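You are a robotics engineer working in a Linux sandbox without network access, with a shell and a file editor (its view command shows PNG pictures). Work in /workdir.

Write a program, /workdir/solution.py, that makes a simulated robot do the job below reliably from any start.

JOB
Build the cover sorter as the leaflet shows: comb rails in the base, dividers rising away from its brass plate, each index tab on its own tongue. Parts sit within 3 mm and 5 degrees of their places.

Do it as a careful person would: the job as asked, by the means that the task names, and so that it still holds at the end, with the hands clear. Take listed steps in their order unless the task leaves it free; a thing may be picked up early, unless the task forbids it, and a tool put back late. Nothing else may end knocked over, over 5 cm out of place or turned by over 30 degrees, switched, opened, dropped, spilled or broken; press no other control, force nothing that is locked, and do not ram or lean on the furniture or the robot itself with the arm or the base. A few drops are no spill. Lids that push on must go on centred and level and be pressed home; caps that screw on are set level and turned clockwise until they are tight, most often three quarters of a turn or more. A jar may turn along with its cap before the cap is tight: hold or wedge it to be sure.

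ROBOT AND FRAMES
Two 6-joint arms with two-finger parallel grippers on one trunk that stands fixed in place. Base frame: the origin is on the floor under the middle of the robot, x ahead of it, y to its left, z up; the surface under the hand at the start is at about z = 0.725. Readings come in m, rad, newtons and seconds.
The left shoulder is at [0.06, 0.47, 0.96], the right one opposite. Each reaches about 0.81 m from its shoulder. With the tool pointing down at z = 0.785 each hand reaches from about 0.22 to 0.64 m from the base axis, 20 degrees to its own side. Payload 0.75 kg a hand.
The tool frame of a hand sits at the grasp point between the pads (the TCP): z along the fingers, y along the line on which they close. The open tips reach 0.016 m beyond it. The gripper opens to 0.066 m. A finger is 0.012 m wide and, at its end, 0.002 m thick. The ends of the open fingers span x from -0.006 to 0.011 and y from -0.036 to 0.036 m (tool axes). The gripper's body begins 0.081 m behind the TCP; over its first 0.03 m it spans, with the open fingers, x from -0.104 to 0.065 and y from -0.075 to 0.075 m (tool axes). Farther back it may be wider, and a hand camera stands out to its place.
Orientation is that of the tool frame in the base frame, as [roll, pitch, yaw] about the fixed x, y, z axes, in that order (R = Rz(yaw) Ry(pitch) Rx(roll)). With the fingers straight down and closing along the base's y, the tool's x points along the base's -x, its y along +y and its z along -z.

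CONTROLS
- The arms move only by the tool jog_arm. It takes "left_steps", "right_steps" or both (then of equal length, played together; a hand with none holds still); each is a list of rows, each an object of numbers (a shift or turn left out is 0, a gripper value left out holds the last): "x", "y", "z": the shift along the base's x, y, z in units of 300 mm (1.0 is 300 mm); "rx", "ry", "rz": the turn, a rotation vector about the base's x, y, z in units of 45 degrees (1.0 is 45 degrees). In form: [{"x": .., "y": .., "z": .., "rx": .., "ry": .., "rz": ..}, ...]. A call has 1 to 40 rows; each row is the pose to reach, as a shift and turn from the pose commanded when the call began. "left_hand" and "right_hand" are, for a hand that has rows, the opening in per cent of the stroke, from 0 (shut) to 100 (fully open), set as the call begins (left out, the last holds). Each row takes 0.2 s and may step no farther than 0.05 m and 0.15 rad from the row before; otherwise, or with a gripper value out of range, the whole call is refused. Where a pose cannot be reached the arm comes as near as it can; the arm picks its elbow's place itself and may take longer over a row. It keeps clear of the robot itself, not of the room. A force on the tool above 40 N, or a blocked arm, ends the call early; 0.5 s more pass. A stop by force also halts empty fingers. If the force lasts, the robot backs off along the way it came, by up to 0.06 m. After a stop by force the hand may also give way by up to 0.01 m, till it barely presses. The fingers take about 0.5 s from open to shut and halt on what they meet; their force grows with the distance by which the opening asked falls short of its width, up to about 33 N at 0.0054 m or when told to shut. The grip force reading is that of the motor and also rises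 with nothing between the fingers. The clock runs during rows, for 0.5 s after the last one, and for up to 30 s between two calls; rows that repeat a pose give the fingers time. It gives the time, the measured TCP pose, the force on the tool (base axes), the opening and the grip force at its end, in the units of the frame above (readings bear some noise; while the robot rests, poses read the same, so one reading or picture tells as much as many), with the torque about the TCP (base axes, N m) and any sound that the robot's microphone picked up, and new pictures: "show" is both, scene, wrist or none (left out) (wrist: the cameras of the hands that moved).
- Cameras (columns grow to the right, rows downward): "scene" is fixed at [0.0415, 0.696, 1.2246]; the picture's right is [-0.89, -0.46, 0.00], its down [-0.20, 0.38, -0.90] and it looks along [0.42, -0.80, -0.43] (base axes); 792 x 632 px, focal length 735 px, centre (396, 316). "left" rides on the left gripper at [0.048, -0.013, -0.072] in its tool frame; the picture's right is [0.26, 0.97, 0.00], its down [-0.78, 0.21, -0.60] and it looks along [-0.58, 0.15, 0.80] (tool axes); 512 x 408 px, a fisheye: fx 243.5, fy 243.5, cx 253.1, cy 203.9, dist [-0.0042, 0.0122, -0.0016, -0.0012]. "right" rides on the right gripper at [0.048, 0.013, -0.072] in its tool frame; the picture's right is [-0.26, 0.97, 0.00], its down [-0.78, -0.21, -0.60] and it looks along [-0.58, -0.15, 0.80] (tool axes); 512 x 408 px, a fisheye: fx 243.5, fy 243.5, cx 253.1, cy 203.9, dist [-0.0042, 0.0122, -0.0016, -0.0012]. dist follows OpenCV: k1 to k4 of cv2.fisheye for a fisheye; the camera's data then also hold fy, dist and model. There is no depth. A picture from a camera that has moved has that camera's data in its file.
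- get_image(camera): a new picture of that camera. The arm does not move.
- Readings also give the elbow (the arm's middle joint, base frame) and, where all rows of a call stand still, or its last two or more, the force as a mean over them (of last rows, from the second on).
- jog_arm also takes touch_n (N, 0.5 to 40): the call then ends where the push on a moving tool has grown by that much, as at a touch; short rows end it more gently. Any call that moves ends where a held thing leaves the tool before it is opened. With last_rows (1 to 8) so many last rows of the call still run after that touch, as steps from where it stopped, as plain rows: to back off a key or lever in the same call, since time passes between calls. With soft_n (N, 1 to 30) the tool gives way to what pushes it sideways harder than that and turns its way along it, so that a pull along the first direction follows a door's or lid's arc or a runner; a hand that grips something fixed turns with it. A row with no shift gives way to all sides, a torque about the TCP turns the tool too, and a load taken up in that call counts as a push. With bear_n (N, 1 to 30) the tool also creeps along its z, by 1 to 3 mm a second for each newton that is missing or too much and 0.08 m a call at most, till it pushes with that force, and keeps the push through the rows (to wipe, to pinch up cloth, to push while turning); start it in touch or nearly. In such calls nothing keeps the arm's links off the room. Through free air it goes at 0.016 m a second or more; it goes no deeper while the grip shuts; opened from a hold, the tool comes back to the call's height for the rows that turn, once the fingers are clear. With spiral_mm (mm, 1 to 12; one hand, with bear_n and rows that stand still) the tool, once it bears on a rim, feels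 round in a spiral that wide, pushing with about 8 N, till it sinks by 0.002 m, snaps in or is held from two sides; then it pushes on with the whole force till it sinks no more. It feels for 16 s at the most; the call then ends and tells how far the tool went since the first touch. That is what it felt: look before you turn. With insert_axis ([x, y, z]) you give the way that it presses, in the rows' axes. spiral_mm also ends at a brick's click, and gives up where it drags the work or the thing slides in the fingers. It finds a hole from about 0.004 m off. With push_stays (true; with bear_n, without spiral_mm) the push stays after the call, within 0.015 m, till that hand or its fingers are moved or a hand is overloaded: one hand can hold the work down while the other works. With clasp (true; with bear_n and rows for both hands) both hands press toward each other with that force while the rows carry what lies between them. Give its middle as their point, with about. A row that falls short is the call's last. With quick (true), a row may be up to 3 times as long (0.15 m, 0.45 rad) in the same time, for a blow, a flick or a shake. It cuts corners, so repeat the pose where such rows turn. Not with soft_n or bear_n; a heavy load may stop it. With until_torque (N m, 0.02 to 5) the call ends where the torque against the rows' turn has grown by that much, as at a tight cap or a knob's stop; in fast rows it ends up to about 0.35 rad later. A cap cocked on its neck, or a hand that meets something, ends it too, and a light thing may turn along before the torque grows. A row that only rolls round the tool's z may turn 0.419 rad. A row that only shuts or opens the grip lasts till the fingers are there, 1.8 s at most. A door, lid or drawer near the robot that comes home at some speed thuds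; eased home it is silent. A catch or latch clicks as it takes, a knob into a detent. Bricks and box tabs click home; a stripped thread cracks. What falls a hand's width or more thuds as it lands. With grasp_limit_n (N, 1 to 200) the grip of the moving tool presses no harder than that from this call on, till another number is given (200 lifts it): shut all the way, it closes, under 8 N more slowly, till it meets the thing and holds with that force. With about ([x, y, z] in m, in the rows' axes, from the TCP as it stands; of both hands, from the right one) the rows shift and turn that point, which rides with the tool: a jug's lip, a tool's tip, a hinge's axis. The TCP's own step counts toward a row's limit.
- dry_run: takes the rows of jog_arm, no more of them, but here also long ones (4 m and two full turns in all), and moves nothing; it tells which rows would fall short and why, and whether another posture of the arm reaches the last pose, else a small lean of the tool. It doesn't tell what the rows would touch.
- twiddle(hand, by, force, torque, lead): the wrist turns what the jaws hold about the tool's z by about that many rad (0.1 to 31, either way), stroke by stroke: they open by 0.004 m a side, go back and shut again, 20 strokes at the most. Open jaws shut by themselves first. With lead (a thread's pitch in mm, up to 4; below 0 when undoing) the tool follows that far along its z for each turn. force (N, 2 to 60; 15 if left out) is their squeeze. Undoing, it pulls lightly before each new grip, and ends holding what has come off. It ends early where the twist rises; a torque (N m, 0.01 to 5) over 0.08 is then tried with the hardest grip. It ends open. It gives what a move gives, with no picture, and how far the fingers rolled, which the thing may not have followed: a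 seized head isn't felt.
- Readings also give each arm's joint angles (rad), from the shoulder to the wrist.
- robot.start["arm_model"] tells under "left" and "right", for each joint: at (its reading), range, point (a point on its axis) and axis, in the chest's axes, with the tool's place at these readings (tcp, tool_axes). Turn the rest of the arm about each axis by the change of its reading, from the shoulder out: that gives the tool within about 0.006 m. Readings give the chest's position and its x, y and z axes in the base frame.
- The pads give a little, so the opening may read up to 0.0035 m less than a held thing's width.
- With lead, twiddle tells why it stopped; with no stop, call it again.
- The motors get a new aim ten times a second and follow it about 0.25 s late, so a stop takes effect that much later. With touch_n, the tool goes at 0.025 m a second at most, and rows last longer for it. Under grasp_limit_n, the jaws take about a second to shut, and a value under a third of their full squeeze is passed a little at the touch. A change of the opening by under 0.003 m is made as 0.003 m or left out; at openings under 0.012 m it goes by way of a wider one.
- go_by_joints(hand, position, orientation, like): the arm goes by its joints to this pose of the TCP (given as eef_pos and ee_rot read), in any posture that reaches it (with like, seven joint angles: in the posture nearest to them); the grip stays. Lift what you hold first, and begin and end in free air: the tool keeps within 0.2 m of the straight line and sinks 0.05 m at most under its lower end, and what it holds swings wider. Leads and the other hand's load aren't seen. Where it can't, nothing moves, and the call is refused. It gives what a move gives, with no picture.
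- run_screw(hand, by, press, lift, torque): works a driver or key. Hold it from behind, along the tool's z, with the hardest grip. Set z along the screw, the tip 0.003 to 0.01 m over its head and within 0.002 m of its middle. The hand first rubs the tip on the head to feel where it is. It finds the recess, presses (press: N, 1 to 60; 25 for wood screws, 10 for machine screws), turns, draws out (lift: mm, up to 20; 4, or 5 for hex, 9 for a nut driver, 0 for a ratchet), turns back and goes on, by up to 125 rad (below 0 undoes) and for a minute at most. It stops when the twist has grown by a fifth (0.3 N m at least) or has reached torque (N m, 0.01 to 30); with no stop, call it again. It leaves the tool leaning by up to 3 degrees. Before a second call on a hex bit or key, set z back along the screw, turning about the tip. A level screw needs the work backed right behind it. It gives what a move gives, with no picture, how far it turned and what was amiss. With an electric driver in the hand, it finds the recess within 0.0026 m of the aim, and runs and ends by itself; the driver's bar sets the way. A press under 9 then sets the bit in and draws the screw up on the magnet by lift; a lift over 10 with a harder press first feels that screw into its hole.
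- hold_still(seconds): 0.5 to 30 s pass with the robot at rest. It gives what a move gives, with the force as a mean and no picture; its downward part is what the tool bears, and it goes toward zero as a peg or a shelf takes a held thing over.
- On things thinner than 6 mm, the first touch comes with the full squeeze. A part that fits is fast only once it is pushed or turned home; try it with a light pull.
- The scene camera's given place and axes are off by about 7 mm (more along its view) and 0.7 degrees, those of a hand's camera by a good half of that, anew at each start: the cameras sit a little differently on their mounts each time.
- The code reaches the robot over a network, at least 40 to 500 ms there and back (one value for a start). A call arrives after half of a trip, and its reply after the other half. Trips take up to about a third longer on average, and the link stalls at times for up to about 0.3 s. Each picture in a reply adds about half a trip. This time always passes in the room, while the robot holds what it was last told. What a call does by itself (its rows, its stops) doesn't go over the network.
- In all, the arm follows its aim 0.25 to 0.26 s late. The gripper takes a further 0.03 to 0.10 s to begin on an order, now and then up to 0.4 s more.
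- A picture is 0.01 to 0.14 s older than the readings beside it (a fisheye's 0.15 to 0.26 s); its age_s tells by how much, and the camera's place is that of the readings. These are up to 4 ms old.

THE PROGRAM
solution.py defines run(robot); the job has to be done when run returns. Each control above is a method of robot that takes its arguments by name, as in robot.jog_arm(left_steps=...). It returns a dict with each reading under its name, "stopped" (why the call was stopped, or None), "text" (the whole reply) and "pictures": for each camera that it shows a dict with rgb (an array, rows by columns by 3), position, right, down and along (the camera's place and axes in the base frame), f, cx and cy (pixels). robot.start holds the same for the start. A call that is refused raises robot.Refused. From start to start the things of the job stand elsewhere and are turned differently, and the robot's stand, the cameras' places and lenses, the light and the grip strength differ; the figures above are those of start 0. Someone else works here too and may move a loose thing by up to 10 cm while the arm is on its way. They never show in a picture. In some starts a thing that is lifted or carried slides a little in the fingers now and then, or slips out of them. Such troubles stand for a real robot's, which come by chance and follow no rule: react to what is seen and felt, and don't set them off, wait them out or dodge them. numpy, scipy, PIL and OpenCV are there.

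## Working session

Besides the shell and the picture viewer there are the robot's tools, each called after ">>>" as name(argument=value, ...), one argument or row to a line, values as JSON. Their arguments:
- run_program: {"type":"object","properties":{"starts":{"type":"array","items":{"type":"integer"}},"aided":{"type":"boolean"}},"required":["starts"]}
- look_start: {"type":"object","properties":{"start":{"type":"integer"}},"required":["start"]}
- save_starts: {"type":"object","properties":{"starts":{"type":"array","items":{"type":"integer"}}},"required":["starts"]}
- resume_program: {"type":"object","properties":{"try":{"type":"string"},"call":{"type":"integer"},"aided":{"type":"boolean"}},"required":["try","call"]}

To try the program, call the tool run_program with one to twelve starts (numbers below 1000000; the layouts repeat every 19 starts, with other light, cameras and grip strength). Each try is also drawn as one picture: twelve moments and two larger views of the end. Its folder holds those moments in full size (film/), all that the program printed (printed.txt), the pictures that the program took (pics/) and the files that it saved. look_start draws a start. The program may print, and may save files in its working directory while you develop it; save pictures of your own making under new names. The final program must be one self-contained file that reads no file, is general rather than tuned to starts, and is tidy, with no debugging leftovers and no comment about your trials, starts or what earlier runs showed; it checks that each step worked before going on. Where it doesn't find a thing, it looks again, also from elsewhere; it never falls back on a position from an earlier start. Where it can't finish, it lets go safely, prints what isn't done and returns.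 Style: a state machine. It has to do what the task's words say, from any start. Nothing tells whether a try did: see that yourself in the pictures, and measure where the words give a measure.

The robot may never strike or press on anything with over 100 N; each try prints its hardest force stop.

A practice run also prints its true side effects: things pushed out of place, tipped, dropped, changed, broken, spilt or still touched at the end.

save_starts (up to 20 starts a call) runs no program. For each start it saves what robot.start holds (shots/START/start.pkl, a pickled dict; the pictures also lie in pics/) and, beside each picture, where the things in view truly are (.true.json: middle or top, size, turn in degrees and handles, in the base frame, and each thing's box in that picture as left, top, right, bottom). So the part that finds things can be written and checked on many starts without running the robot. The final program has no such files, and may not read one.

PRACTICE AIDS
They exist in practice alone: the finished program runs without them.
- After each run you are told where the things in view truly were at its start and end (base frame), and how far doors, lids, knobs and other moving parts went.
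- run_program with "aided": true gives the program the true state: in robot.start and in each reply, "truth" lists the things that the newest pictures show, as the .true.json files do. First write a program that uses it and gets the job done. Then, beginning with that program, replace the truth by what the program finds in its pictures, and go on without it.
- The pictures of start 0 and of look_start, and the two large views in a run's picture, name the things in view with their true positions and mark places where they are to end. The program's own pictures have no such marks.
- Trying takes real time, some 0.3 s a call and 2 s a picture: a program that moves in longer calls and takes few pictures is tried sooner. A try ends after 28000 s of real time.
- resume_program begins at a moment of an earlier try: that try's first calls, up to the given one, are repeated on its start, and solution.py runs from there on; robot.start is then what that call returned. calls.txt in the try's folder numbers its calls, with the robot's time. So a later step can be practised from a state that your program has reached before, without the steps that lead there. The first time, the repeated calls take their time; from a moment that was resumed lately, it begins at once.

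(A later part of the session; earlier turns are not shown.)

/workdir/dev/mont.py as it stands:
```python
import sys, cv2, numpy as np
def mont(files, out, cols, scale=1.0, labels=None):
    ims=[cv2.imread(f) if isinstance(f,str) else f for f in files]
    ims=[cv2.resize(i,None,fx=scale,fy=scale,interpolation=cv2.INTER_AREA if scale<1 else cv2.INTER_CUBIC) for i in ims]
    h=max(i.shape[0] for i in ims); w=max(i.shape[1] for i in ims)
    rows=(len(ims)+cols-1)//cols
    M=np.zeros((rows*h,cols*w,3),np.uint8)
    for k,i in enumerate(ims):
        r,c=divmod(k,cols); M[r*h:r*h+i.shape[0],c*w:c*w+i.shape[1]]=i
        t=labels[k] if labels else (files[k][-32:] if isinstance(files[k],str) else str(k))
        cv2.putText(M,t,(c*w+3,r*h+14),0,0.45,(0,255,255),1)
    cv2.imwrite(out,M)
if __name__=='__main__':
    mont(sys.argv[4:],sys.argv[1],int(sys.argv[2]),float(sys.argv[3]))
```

View /workdir/dev/m1.png

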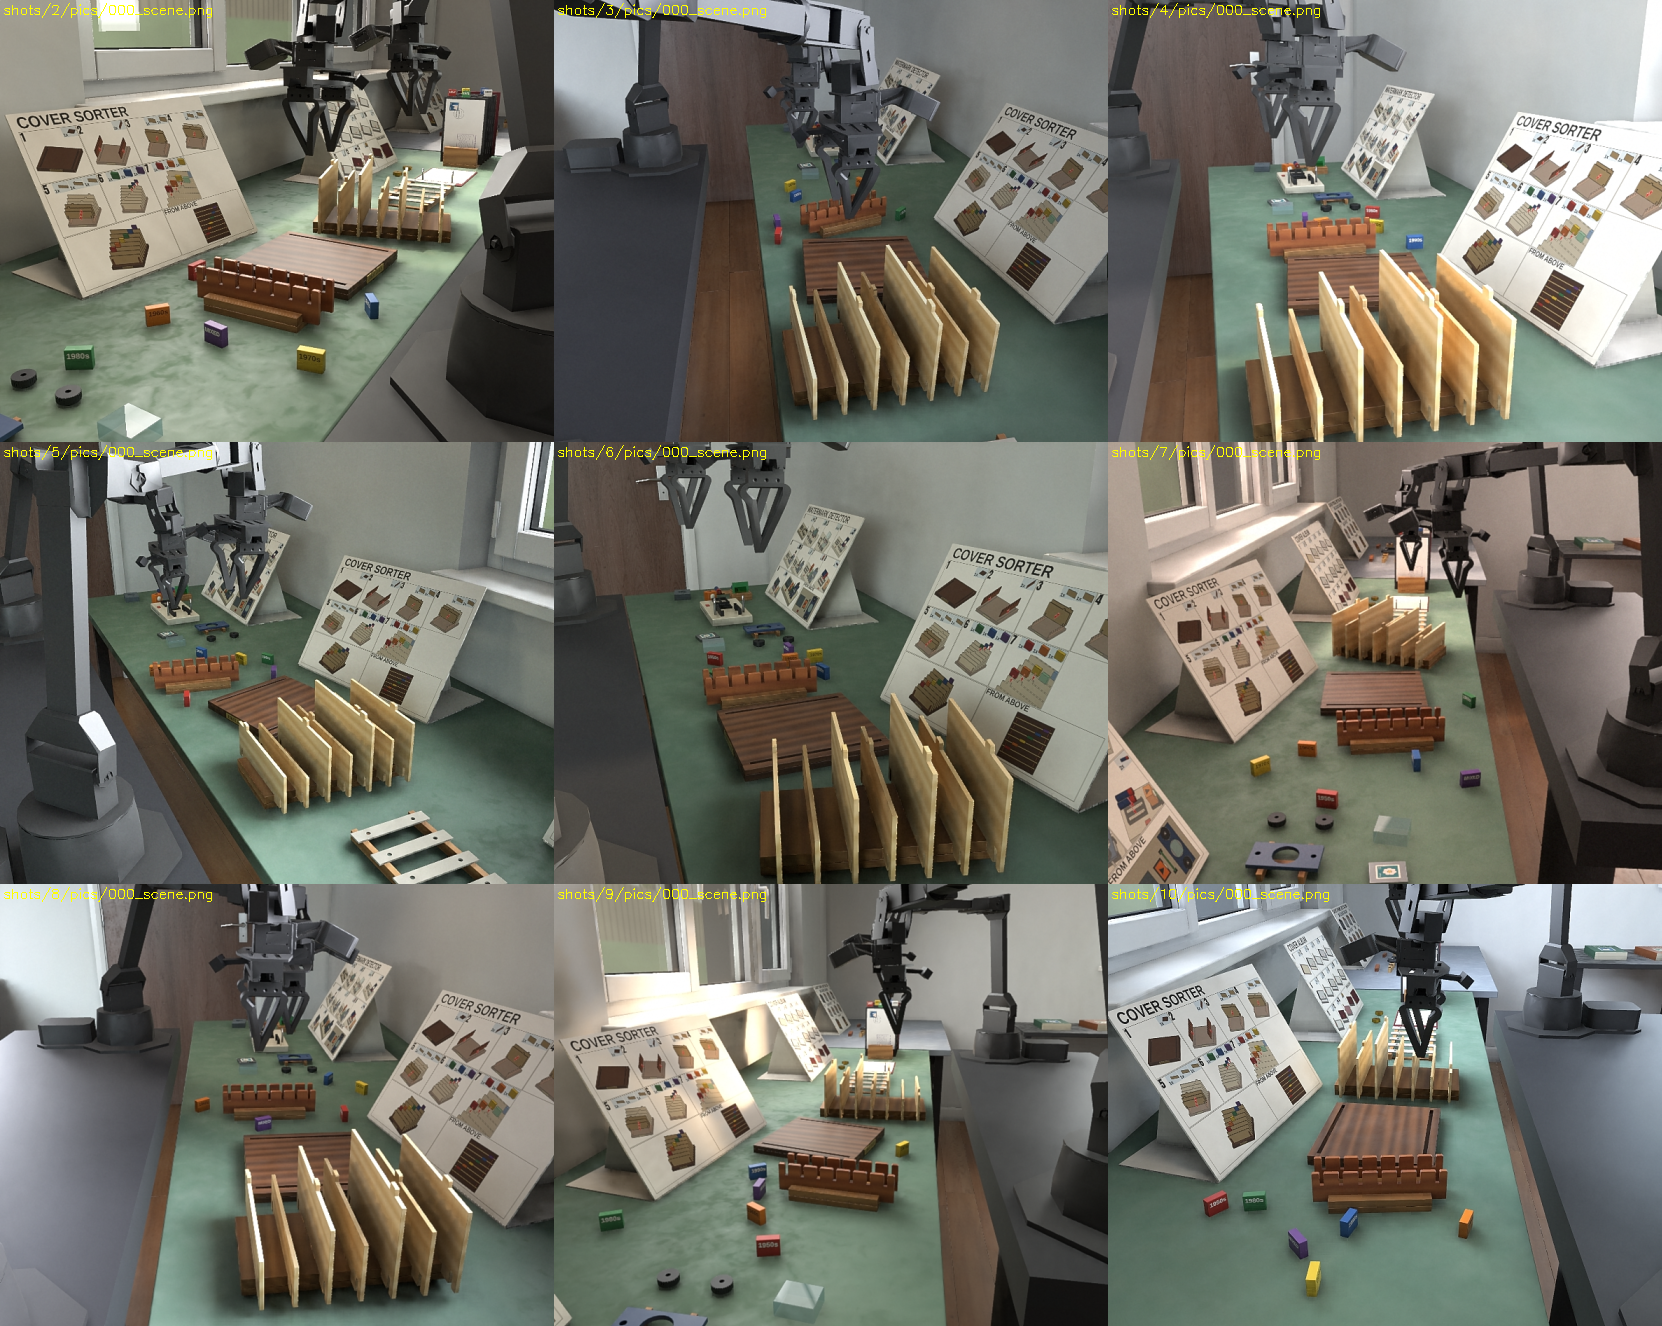

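View /workdir/dev/m2.png

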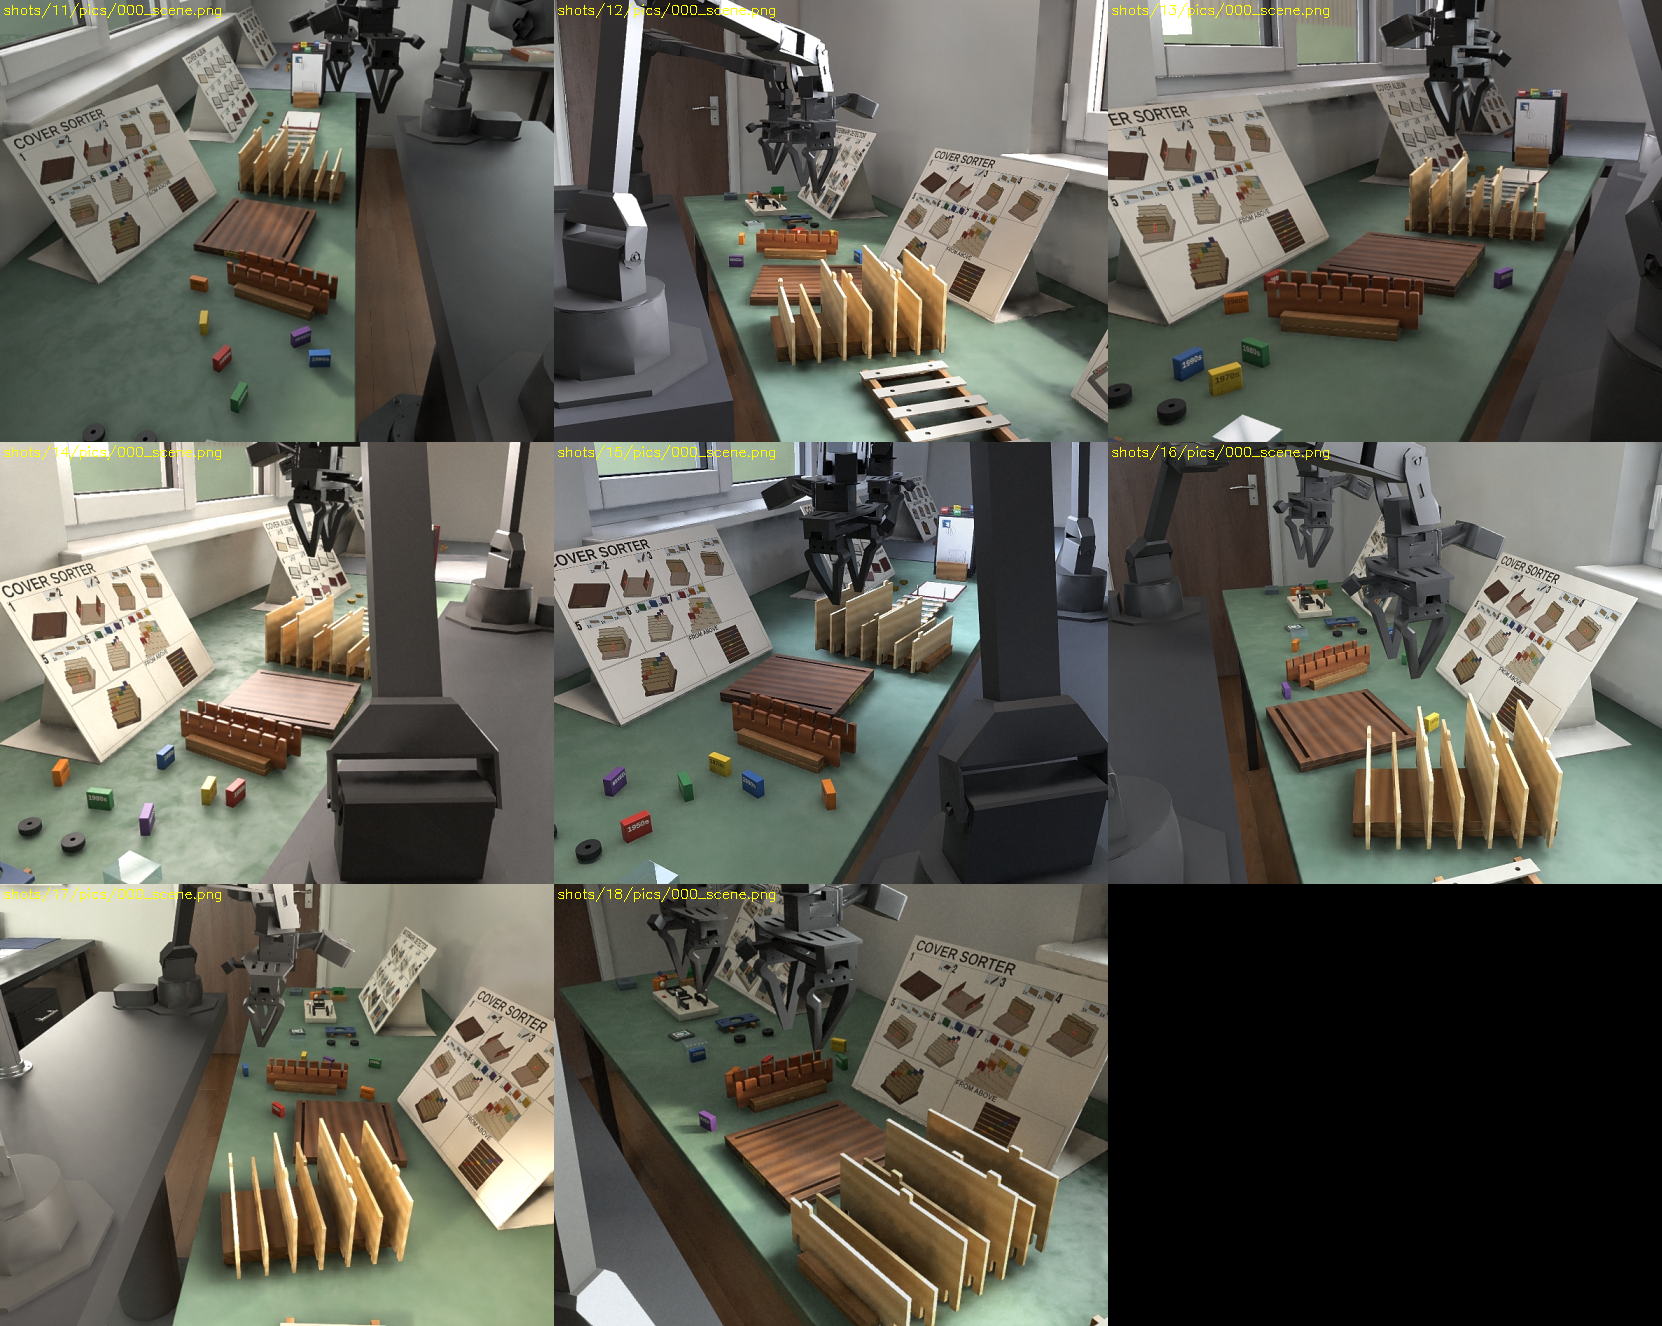

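```bash
cd /workdir; python3 - <<'E'
import cv2,numpy as np
im=cv2.imread('shots/1/pics/000_scene.png')[120:430,0:380]
cv2.imwrite('dev/a.png',cv2.resize(im,None,fx=4,fy=4,interpolation=cv2.INTER_CUBIC))
im=cv2.imread('shots/18/pics/000_scene.png')[60:400,410:792]
cv2.imwrite('dev/b.png',cv2.resize(im,None,fx=4,fy=4,interpolation=cv2.INTER_CUBIC))
E
```

```text
(no output)
```

View /workdir/dev/a.png

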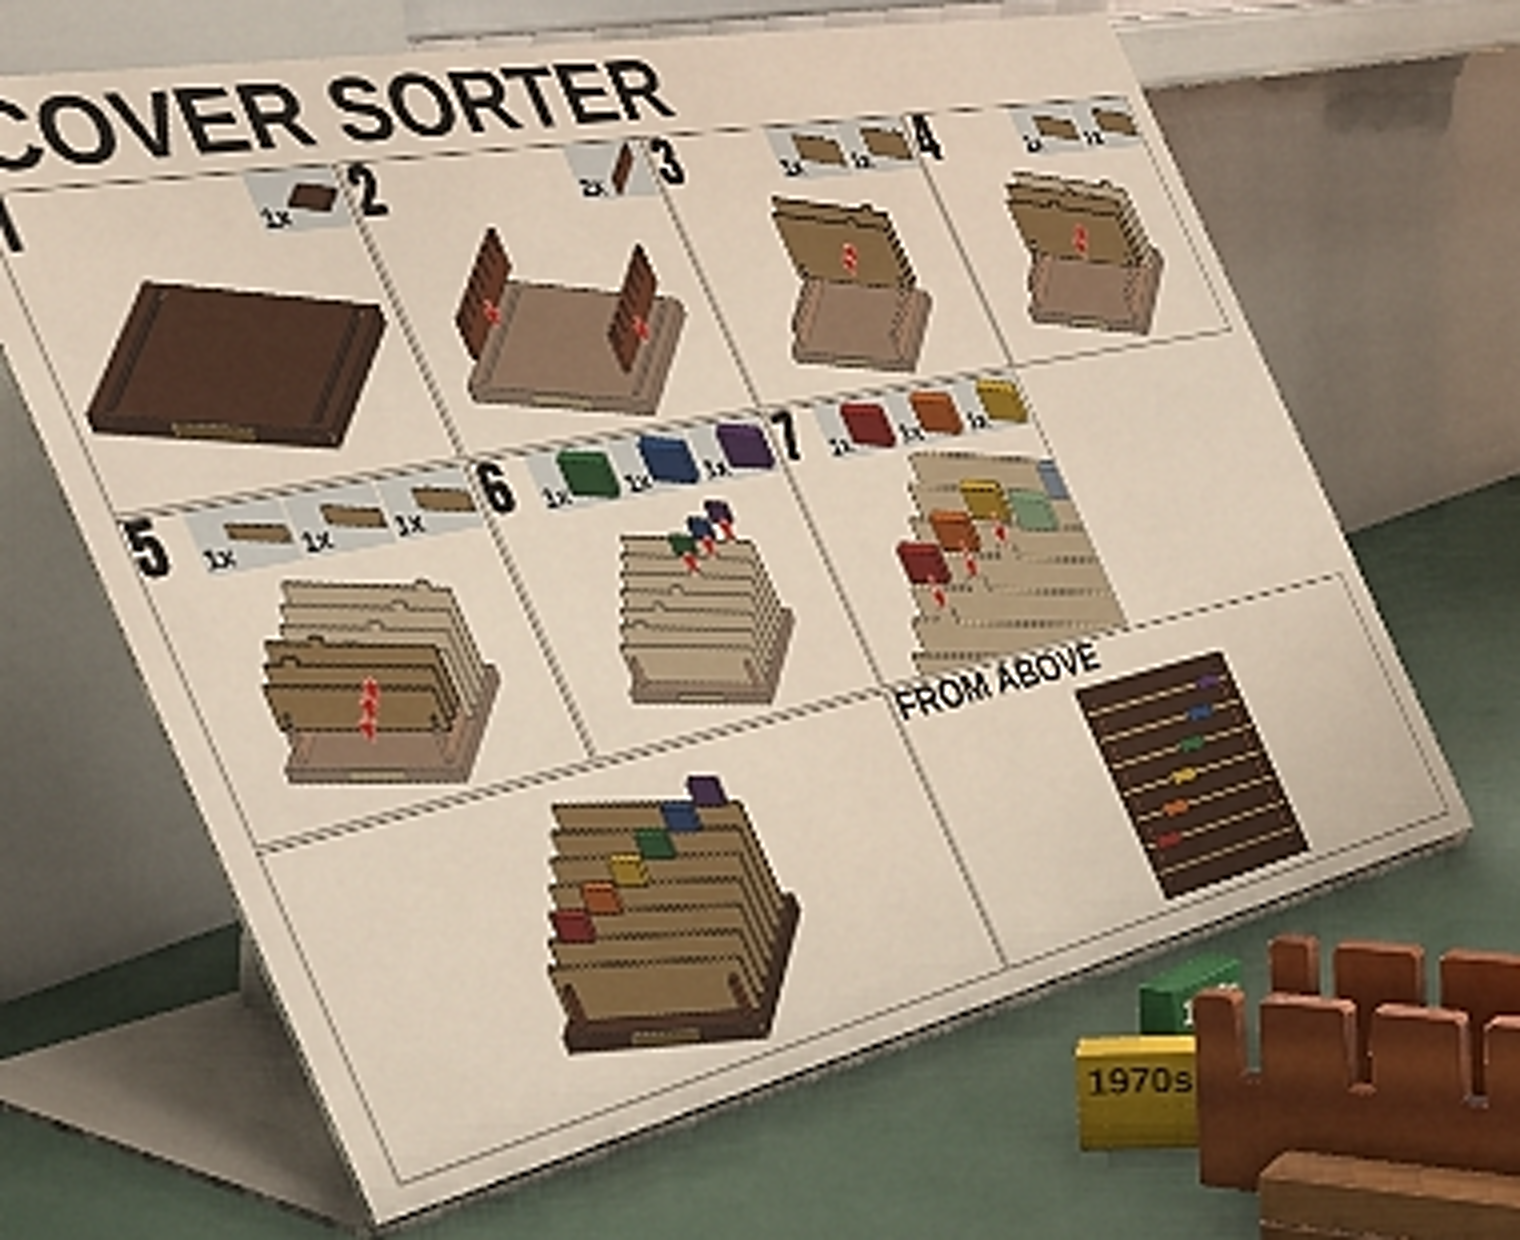

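View /workdir/dev/b.png

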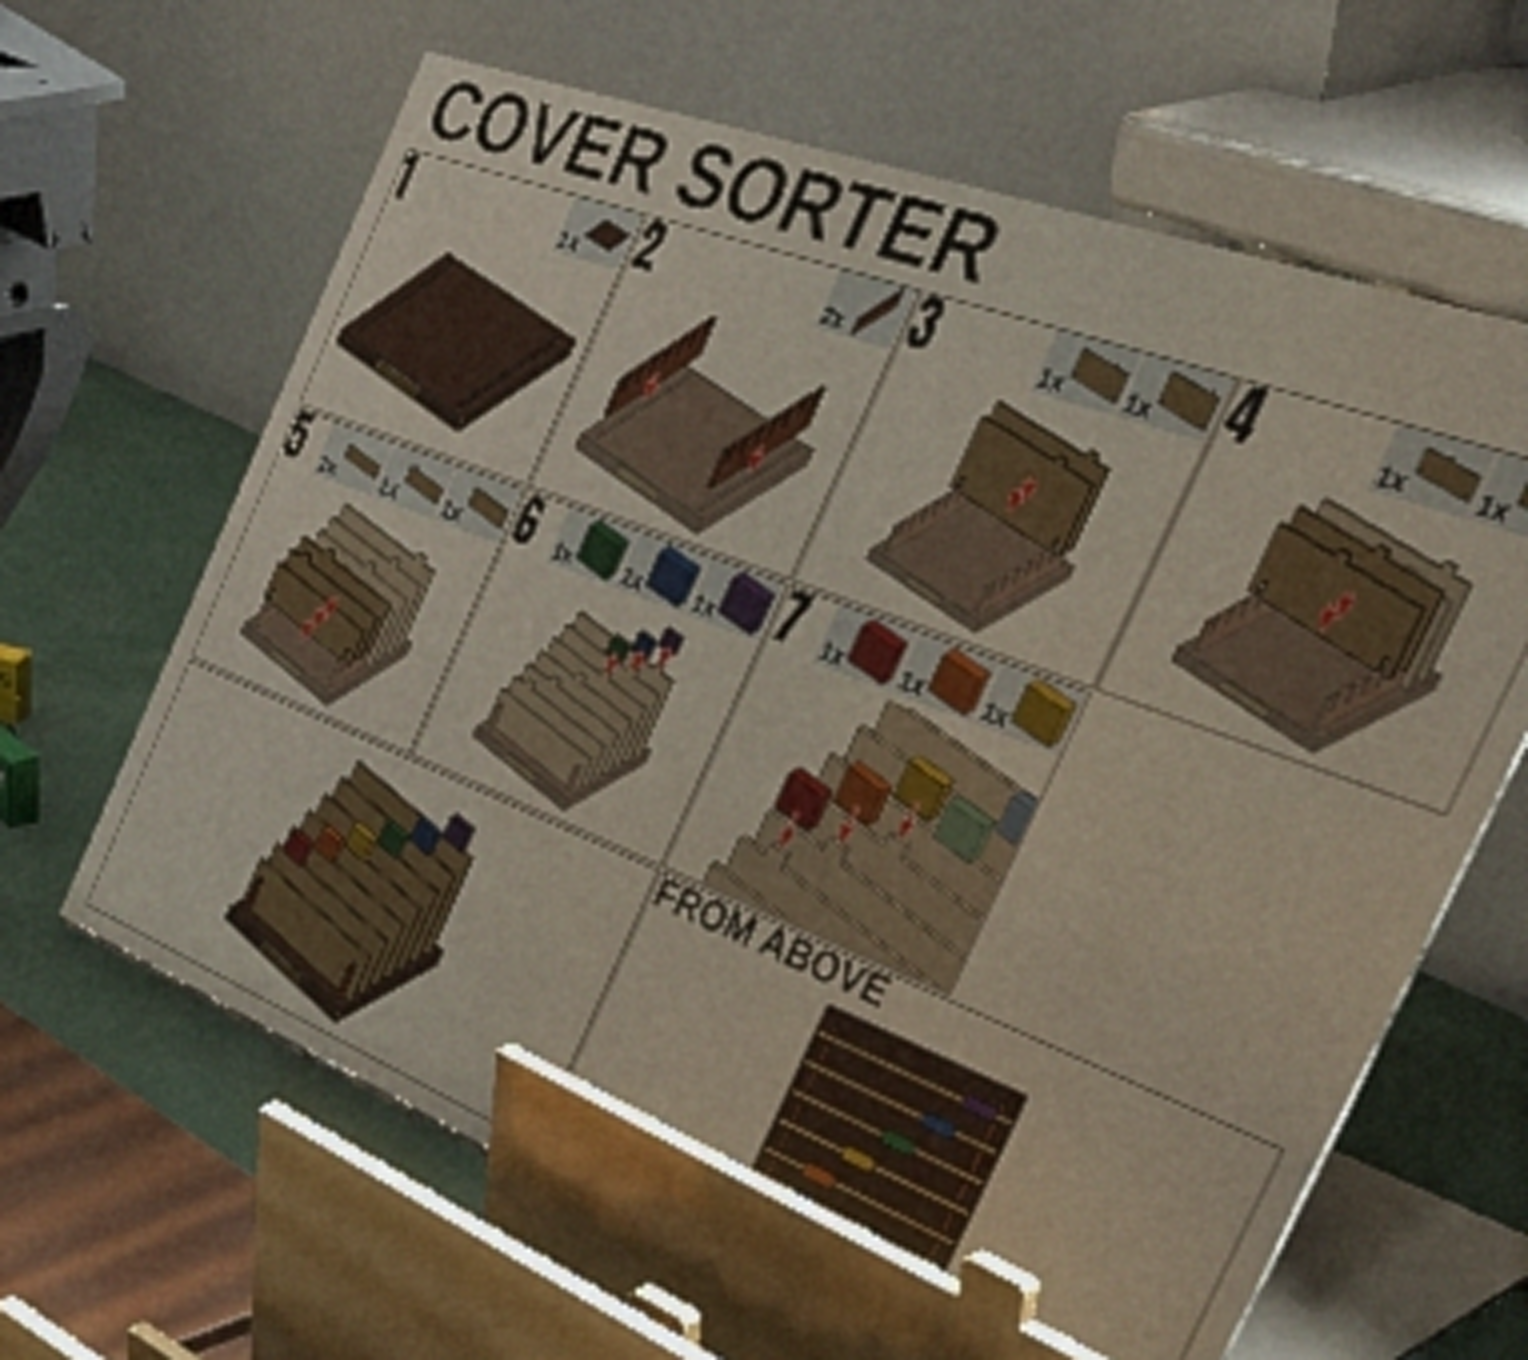

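```bash
cd /workdir
cat > dev/xlib.py <<'E'
import numpy as np, pickle, time
from scipy.spatial.transform import Rotation as Ro
def Rm(rpy): return Ro.from_euler('xyz',rpy).as_matrix()
DOWN=np.array([[-1.,0,0],[0,1,0],[0,0,-1]])
def Rz(d): return Ro.from_euler('z',d,degrees=True).as_matrix()
def Ry(d): return Ro.from_euler('y',d,degrees=True).as_matrix()
def Rx(d): return Ro.from_euler('x',d,degrees=True).as_matrix()
class X:
    def __init__(s,robot):
        s.r=robot; s.last=robot.start; s.log=[('start',{},robot.start)]
        s.cmd={h:(np.array(robot.start[h+'_eef_pos']),Rm(robot.start[h+'_ee_rot'])) for h in('left','right')}
    def call(s,name,**k):
        r=getattr(s.r,name)(**k); s.log.append((name,dict(k,cmd=dict(s.cmd)),r))
        if 'left_eef_pos' in r: s.last=r
        return r
    def pose(s,h): return np.array(s.last[h+'_eef_pos']),Rm(s.last[h+'_ee_rot'])
    def go(s,h,p,R=None,step=0.03,hold=0,grip=None,tag='',**k):
        p0,R0=s.cmd[h]; p=np.array(p,float); R=R0 if R is None else R
        w=Ro.from_matrix(R@R0.T).as_rotvec(); d=p-p0
        n=int(max(1,np.ceil(np.linalg.norm(d)/step),np.ceil(np.linalg.norm(w)/0.12)))
        rows=[dict(zip(['x','y','z','rx','ry','rz'],map(float,np.r_[d/0.3,w/(np.pi/4)]*min(1,(i+1)/n)))) for i in range(n+hold)]
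        if grip is not None: k[h+'_hand']=grip
        s.cmd[h]=(p,R)
        r=s.call('jog_arm',**{h+'_steps':rows},**k)
        q,Q=s.pose(h)
        print(len(s.log)-1,tag,h,'t=%.1f'%r['clock'],'err',np.round((q-p)*1e3,1),np.round(np.degrees(Ro.from_matrix(Q@R.T).as_rotvec()),2),'F',r[h+'_wrist_force'],'w',r[h+'_grip_width'],r['stopped'] or '')
        return r
    def pic(s,c): return s.call('get_image',camera=c)
    def save(s): pickle.dump(s.log,open('log.pkl','wb'))
E
cat > dev/e1.py <<'E'
def run(robot):
    x=X(robot)
    try:
        print(robot.start['truth'])
        r=x.go('left',[0.30,0.2,0.95],DOWN,hold=2,show='wrist'); print(r['text']); print([k for k in r])
        x.go('left',[0.33,0.17,0.85],DOWN,hold=2,show='wrist')
        x.go('left',[0.39,0.22,0.83],Rz(-90)@DOWN,hold=2,show='wrist')
        x.go('left',[0.39,0.23,0.81],Rz(-90)@Ry(-25)@DOWN,hold=2,show='wrist')
        x.go('left',[0.39,0.23,0.90],Rz(-90)@DOWN,hold=2)
        x.go('left',[0.41,0.02,0.90],Rz(-90)@DOWN,hold=2,show='wrist')
        x.go('left',[0.41,0.02,0.80],Rz(-90)@DOWN,hold=2,show='wrist')
        x.go('left',[0.35,0.03,0.80],DOWN,hold=2,show='wrist')
        x.go('left',[0.35,0.03,0.90],DOWN,hold=2,show='wrist')
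        x.go('left',[0.45,0.3,0.90],DOWN,hold=2,show='wrist')
        x.go('left',[0.47,0.32,0.78],DOWN,hold=2,show='wrist')
        x.go('left',[0.45,0.3,0.95],DOWN,hold=2)
        x.go('right',[0.40,-0.3,0.96],DOWN,hold=2,show='wrist')
        x.go('right',[0.42,-0.33,0.93],Rz(81)@DOWN,hold=2,show='wrist')
        x.go('right',[0.42,-0.12,0.93],Rz(81)@DOWN,hold=2,show='wrist')
        x.go('right',[0.42,-0.06,0.85],Rz(0)@DOWN,hold=2,show='wrist')
        x.go('right',[0.30,-0.06,0.80],Rz(0)@DOWN,hold=2,show='wrist')
        x.go('right',[0.30,-0.06,0.95],Rz(0)@DOWN,hold=2)
        x.go('right',[0.26,-0.28,0.95],Rz(-9)@DOWN,hold=2,show='wrist')
        r=x.pic('scene'); print(r['text']); print([k for k in r])
        print(r['truth'])
    finally: x.save()
E
cat dev/xlib.py dev/e1.py > solution.py
```

```text
(no output)
```

>>> run_program(
  starts=[0],
  aided=true,
)

```text
start 0: the program ran to its end; ended at 51 s after 20 calls; force stops 0; side effects: none; picture: runs/003_start0/film.png
truly, at the start (base frame, m): sorter base middle [0.415, -0.059, 0.735], turned -89.0 degrees; comb rail middle [0.401, 0.192, 0.759], turned -9.0 degrees; comb rail middle [0.394, 0.148, 0.759], turned -9.0 degrees; plywood divider middle [0.357, -0.297, 0.763], turned -99.0 degrees; plywood divider middle [0.32, -0.29, 0.773], turned -99.0 degrees; red index tab middle [0.488, 0.318, 0.738], turned -101.0 degrees; plywood divider middle [0.432, -0.309, 0.779], turned -99.0 degrees; orange index tab middle [0.596, 0.209, 0.738], turned -3.0 degrees; plywood divider middle [0.507, -0.321, 0.784], turned -99.0 degrees; yellow index tab middle [0.434, 0.309, 0.738], turned -25.0 degrees; plywood divider middle [0.395, -0.303, 0.79], turned -99.0 degrees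; green index tab middle [0.55, 0.218, 0.738], turned 109.0 degrees; plywood divider middle [0.545, -0.327, 0.795], turned -99.0 degrees; blue index tab middle [0.67, 0.256, 0.738], turned -137.0 degrees; plywood divider middle [0.47, -0.315, 0.801], turned -99.0 degrees; purple index tab middle [0.564, 0.072, 0.738], turned 156.0 degrees
truly, at the end (base frame, m): sorter base middle [0.415, -0.059, 0.735], turned -89.0 degrees; comb rail middle [0.401, 0.192, 0.759], turned -9.0 degrees; comb rail middle [0.394, 0.148, 0.759], turned -9.0 degrees; plywood divider middle [0.357, -0.297, 0.763], turned -99.0 degrees; plywood divider middle [0.32, -0.29, 0.773], turned -99.0 degrees; red index tab middle [0.488, 0.318, 0.738], turned -101.0 degrees; plywood divider middle [0.432, -0.309, 0.779], turned -99.0 degrees; orange index tab middle [0.596, 0.209, 0.738], turned -3.0 degrees; plywood divider middle [0.507, -0.321, 0.784], turned -99.0 degrees; yellow index tab middle [0.434, 0.309, 0.738], turned -25.0 degrees; plywood divider middle [0.395, -0.303, 0.79], turned -99.0 degrees; green index tab middle [0.55, 0.218, 0.738], turned 109.0 degrees; plywood divider middle [0.545, -0.327, 0.795], turned -99.0 degrees; blue index tab middle [0.67, 0.256, 0.738], turned -137.0 degrees; plywood divider middle [0.47, -0.315, 0.801], turned -99.0 degrees; purple index tab middle [0.564, 0.072, 0.738], turned 156.0 degrees
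.0659 
19  right t=50.2 err [ 0.7  0.6 -0.5] [-0.9   0.03 -0.09] F [1.8, 1.4, -0.8] w 0.0659 
taken
['stopped', 'text', 'taken', 'truth', 'pictures']
[{'name': 'sorter base', 'centre': [0.415, -0.059, 0.735], 'size': [0.21, 0.22, 0.02], 'yaw': -89.0, 'tilt': 0, 'foot_top_z': [0.725, 0.745]}, {'name': 'comb rail', 'centre': [0.401, 0.192, 0.759], 'size': [0.196, 0.006, 0.048], 'yaw': -9.0, 'tilt': 0, 'foot_top_z': [0.735, 0.783]}, {'name': 'comb rail', 'centre': [0.394, 0.148, 0.759], 'size': [0.196, 0.006, 0.048], 'yaw': -9.0, 'tilt': 0, 'foot_top_z': [0.735, 0.783]}, {'name': 'plywood divider', 'centre': [0.357, -0.297, 0.763], 'size': [0.204, 0.005, 0.056], 'yaw': -99.0, 'tilt': 0, 'foot_top_z': [0.735, 0.791]}, {'name': 'plywood divider', 'centre': [0.32, -0.29, 0.773], 'size': [0.204, 0.005, 0.077], 'yaw': -99.0, 'tilt': 0, 'foot_top_z': [0.735, 0.812]}, {'name': 'red index tab', 'centre': [0.488, 0.318, 0.738], 'size': [0.032, 0.012, 0.026], 'yaw': -101.0, 'tilt': 0, 'foot_top_z': [0.725, 0.751]}, {'name': 'plywood divider', 'centre': [0.432, -0.309, 0.779], 'size': [0.204, 0.005, 0.088], 'yaw': -99.0, 'tilt': 0, 'foot_top_z': [0.735, 0.823]}, {'name': 'orange index tab', 'centre': [0.596, 0.209, 0.738], 'size': [0.032, 0.012, 0.026], 'yaw': -3.0, 'tilt': 0, 'foot_top_z': [0.725, 0.751]}, {'name': 'plywood divider', 'centre': [0.507, -0.321, 0.784], 'size': [0.204, 0.005, 0.099], 'yaw': -99.0, 'tilt': 0, 'foot_top_z': [0.735, 0.834]}, {'name': 'yellow index tab', 'centre': [0.434, 0.309, 0.738], 'size': [0.032, 0.012, 0.026], 'yaw': -25.0, 'tilt': 0, 'foot_top_z': [0.725, 0.751]}, {'name': 'plywood divider', 'centre': [0.395, -0.303, 0.79], 'size': [0.204, 0.005, 0.11], 'yaw': -99.0, 'tilt': 0, 'foot_top_z': [0.735, 0.845]}, {'name': 'green index tab', 'centre': [0.55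, 0.218, 0.738], 'size': [0.032, 0.012, 0.026], 'yaw': 109.0, 'tilt': 0, 'foot_top_z': [0.725, 0.751]}, {'name': 'plywood divider', 'centre': [0.545, -0.327, 0.795], 'size': [0.204, 0.005, 0.121], 'yaw': -99.0, 'tilt': 0, 'foot_top_z': [0.735, 0.856]}, {'name': 'blue index tab', 'centre': [0.67, 0.256, 0.738], 'size': [0.032, 0.012, 0.026], 'yaw': -137.0, 'tilt': 0, 'foot_top_z': [0.725, 0.751]}, {'name': 'plywood divider', 'centre': [0.47, -0.315, 0.801], 'size': [0.204, 0.005, 0.132], 'yaw': -99.0, 'tilt': 0, 'foot_top_z': [0.735, 0.867]}, {'name': 'purple index tab', 'centre': [0.564, 0.072, 0.738], 'size': [0.032, 0.012, 0.026], 'yaw': 156.0, 'tilt': 0, 'foot_top_z': [0.725, 0.751]}]
```

```bash
cd /workdir; ls runs/003_start0 runs/003_start0/pics; cut -c1-200 runs/003_start0/printed.txt | head -60; cat runs/003_start0/calls.txt | cut -c1-150 | head -5; python3 dev/mont.py dev/m1.png 3 1.2 $(ls runs/003_start0/pics/*left.png | tail -n 9); python3 dev/mont.py dev/m2.png 3 1.2 $(ls runs/003_start0/pics/*right.png | tail -n 6)
```

```text
runs/003_start0:
calls.txt
film
film.png
log.pkl
pics
printed.txt
solution.py

runs/003_start0/pics:
000_left.json
000_left.png
000_right.json
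000_right.png
000_scene.json
000_scene.png
001_left.json
001_left.png
002_left.json
002_left.png
003_left.json
003_left.png
005_left.json
005_left.png
007_left.json
007_left.png
009_left.json
009_left.png
010_left.json
010_left.png
012_left.json
012_left.png
013_left.json
013_left.png
015_left.json
015_left.png
017_right.json
017_right.png
019_right.json
019_right.png
020_right.json
020_right.png
022_right.json
022_right.png
023_right.json
023_right.png
026_right.json
026_right.png
027_scene.json
027_scene.png
[{'name': 'sorter base', 'centre': [0.415, -0.059, 0.735], 'size': [0.21, 0.22, 0.02], 'yaw': -89.0, 'tilt': 0, 'foot_top_z': [0.725, 0.745]}, {'name': 'comb rail', 'centre': [0.401, 0.192, 0.759], 's
1  left t=2.5 err [-1.   0.8 -1.7] [0.21 0.69 0.09] F [2.7, -2.7, 0.6] w 0.0659 
clock: 2.5
left_eef_pos: [0.299, 0.2008, 0.9483]
left_ee_rot: [3.138, -0.012, -3.14]
left_wrist_force: [2.7, -2.7, 0.6]
left_mean force: [2.38, -2.66, 0.0]
left_torque: [0.1, 0.04, -0.01]
left_grip_width: 0.0659
left_grip_force: 0.0
left_joint angles: [0.841, 0.075, 0.0, 1.859, 0.007, 1.22, 0.84]
left_elbow: [0.1151, 0.4091, 1.2551]
right_eef_pos: [0.4067, -0.3435, 0.9816]
right_ee_rot: [-3.138, -0.009, -3.14]
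right_wrist_force: [0.6, 0.3, 0.1]
right_mean force: [0.24, 0.17, 0.08]
right_torque: [-0.01, 0.02, 0.0]
right_grip_width: 0.0659
right_grip_force: 0.0
right_joint angles: [0.351, 0.07, 0.0, 1.751, 0.0, 1.332, 0.347]
right_elbow: [0.1349, -0.4419, 1.255]
left joints allow a turn about the tool's z of: [3.84, -2.094]
chest position: [0.0001, -0.0001, 0.96]
chest axes: [[1.0, 0.0, 0.0], [0.0, 1.0, 0.0], [0.0, 0.0, 1.0]]
['stopped', 'text', 'clock', 'left_eef_pos', 'left_ee_rot', 'left_wrist_force', 'left_mean force', 'left_torque', 'left_grip_width', 'left_grip_force', 'left_joint angles', 'left_elbow', 'right_eef_po
2  left t=4.5 err [-5.6  5.2  7.5] [-0.61 -0.    0.02] F [-3.3, 3.2, -0.2] w 0.0659 
3  left t=8.5 err [-5.1  2.6  7.9] [-0.12  1.81  0.18] F [-3.3, 1.8, -0.5] w 0.0659 
4  left t=10.5 err [-4.9  1.8 -0.4] [ 0.41  2.89 -0.92] F [3.5, -2.0, -0.6] w 0.0659 
5  left t=12.6 err [-5.7  5.1 -8.1] [ 0.98  3.58 -0.19] F [0.1, 0.6, -2.3] w 0.0659 
6  left t=15.3 err [-0.6  3.7  3.8] [ 0.18  1.81 -0.21] F [-4.7, 6.9, -0.6] w 0.0659 
7  left t=17.3 err [-0.5  2.6  8.6] [-0.17  1.41  0.12] F [1.3, -1.8, 1.2] w 0.0659 
8  left t=21.3 err [ -3.8   8.3 -15.4] [ 1.12  1.09 -0.04] F [3.5, -4.9, -1.3] w 0.0659 
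9  left t=23.4 err [ -3.5   6.1 -19.6] [ 1.52  1.32 -0.11] F [0.4, 1.3, -2.1] w 0.0659 
10  left t=26.6 err [-3.1  0.2 -6.2] [-0.21  1.6   0.03] F [3.8, -2.3, -0.1] w 0.0659 
11  left t=29.0 err [-1.8 -0.4 10.1] [-1.07 -0.4   0.03] F [0.8, -0.2, 1.3] w 0.0659 
12  left t=31.4 err [-3.8  2.5 -9.9] [-0.32  2.12  0.1 ] F [-0.1, 0.8, -2.7] w 0.0659 
13  right t=32.9 err [ 1.5 -0.6  5.8] [ 0.44 -0.69  0.04] F [0.6, -0.7, 1.6] w 0.0659 
14  right t=36.5 err [-0.5  0.3  4.5] [ 0.84  0.89 -0.12] F [-2.7, 0.6, 0.7] w 0.0659 
15  right t=39.4 err [-0.3 -3.   0.5] [ 0.44  0.95 -0.  ] F [-3.2, -2.9, -1.1] w 0.0659 
16  right t=43.0 err [-0.8 -3.8 -0.5] [-0.49 -0.17  0.32] F [-3.4, -3.5, 0.7] w 0.0659 
17  right t=45.3 err [ -2.7  -7.  -15.3] [-1.93  0.51  0.33] F [1.9, 3.7, -2.6] w 0.0659 
18  right t=47.5 err [ -0.7  -1.8 -18.2] [-2.1   0.68  0.33] F [0.7, -0.1, -1.0] w 0.0659 
19  right t=50.2 err [ 0.7  0.6 -0.5] [-0.9   0.03 -0.09] F [1.8, 1.4, -0.8] w 0.0659 
taken
['stopped', 'text', 'taken', 'truth', 'pictures']
[{'name': 'sorter base', 'centre': [0.415, -0.059, 0.735], 'size': [0.21, 0.22, 0.02], 'yaw': -89.0, 'tilt': 0, 'foot_top_z': [0.725, 0.745]}, {'name': 'comb rail', 'centre': [0.401, 0.192, 0.759], 's
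1 2.5 s jog_arm
2 4.5 s jog_arm
3 8.5 s jog_arm
4 10.5 s jog_arm
5 12.6 s jog_arm
```

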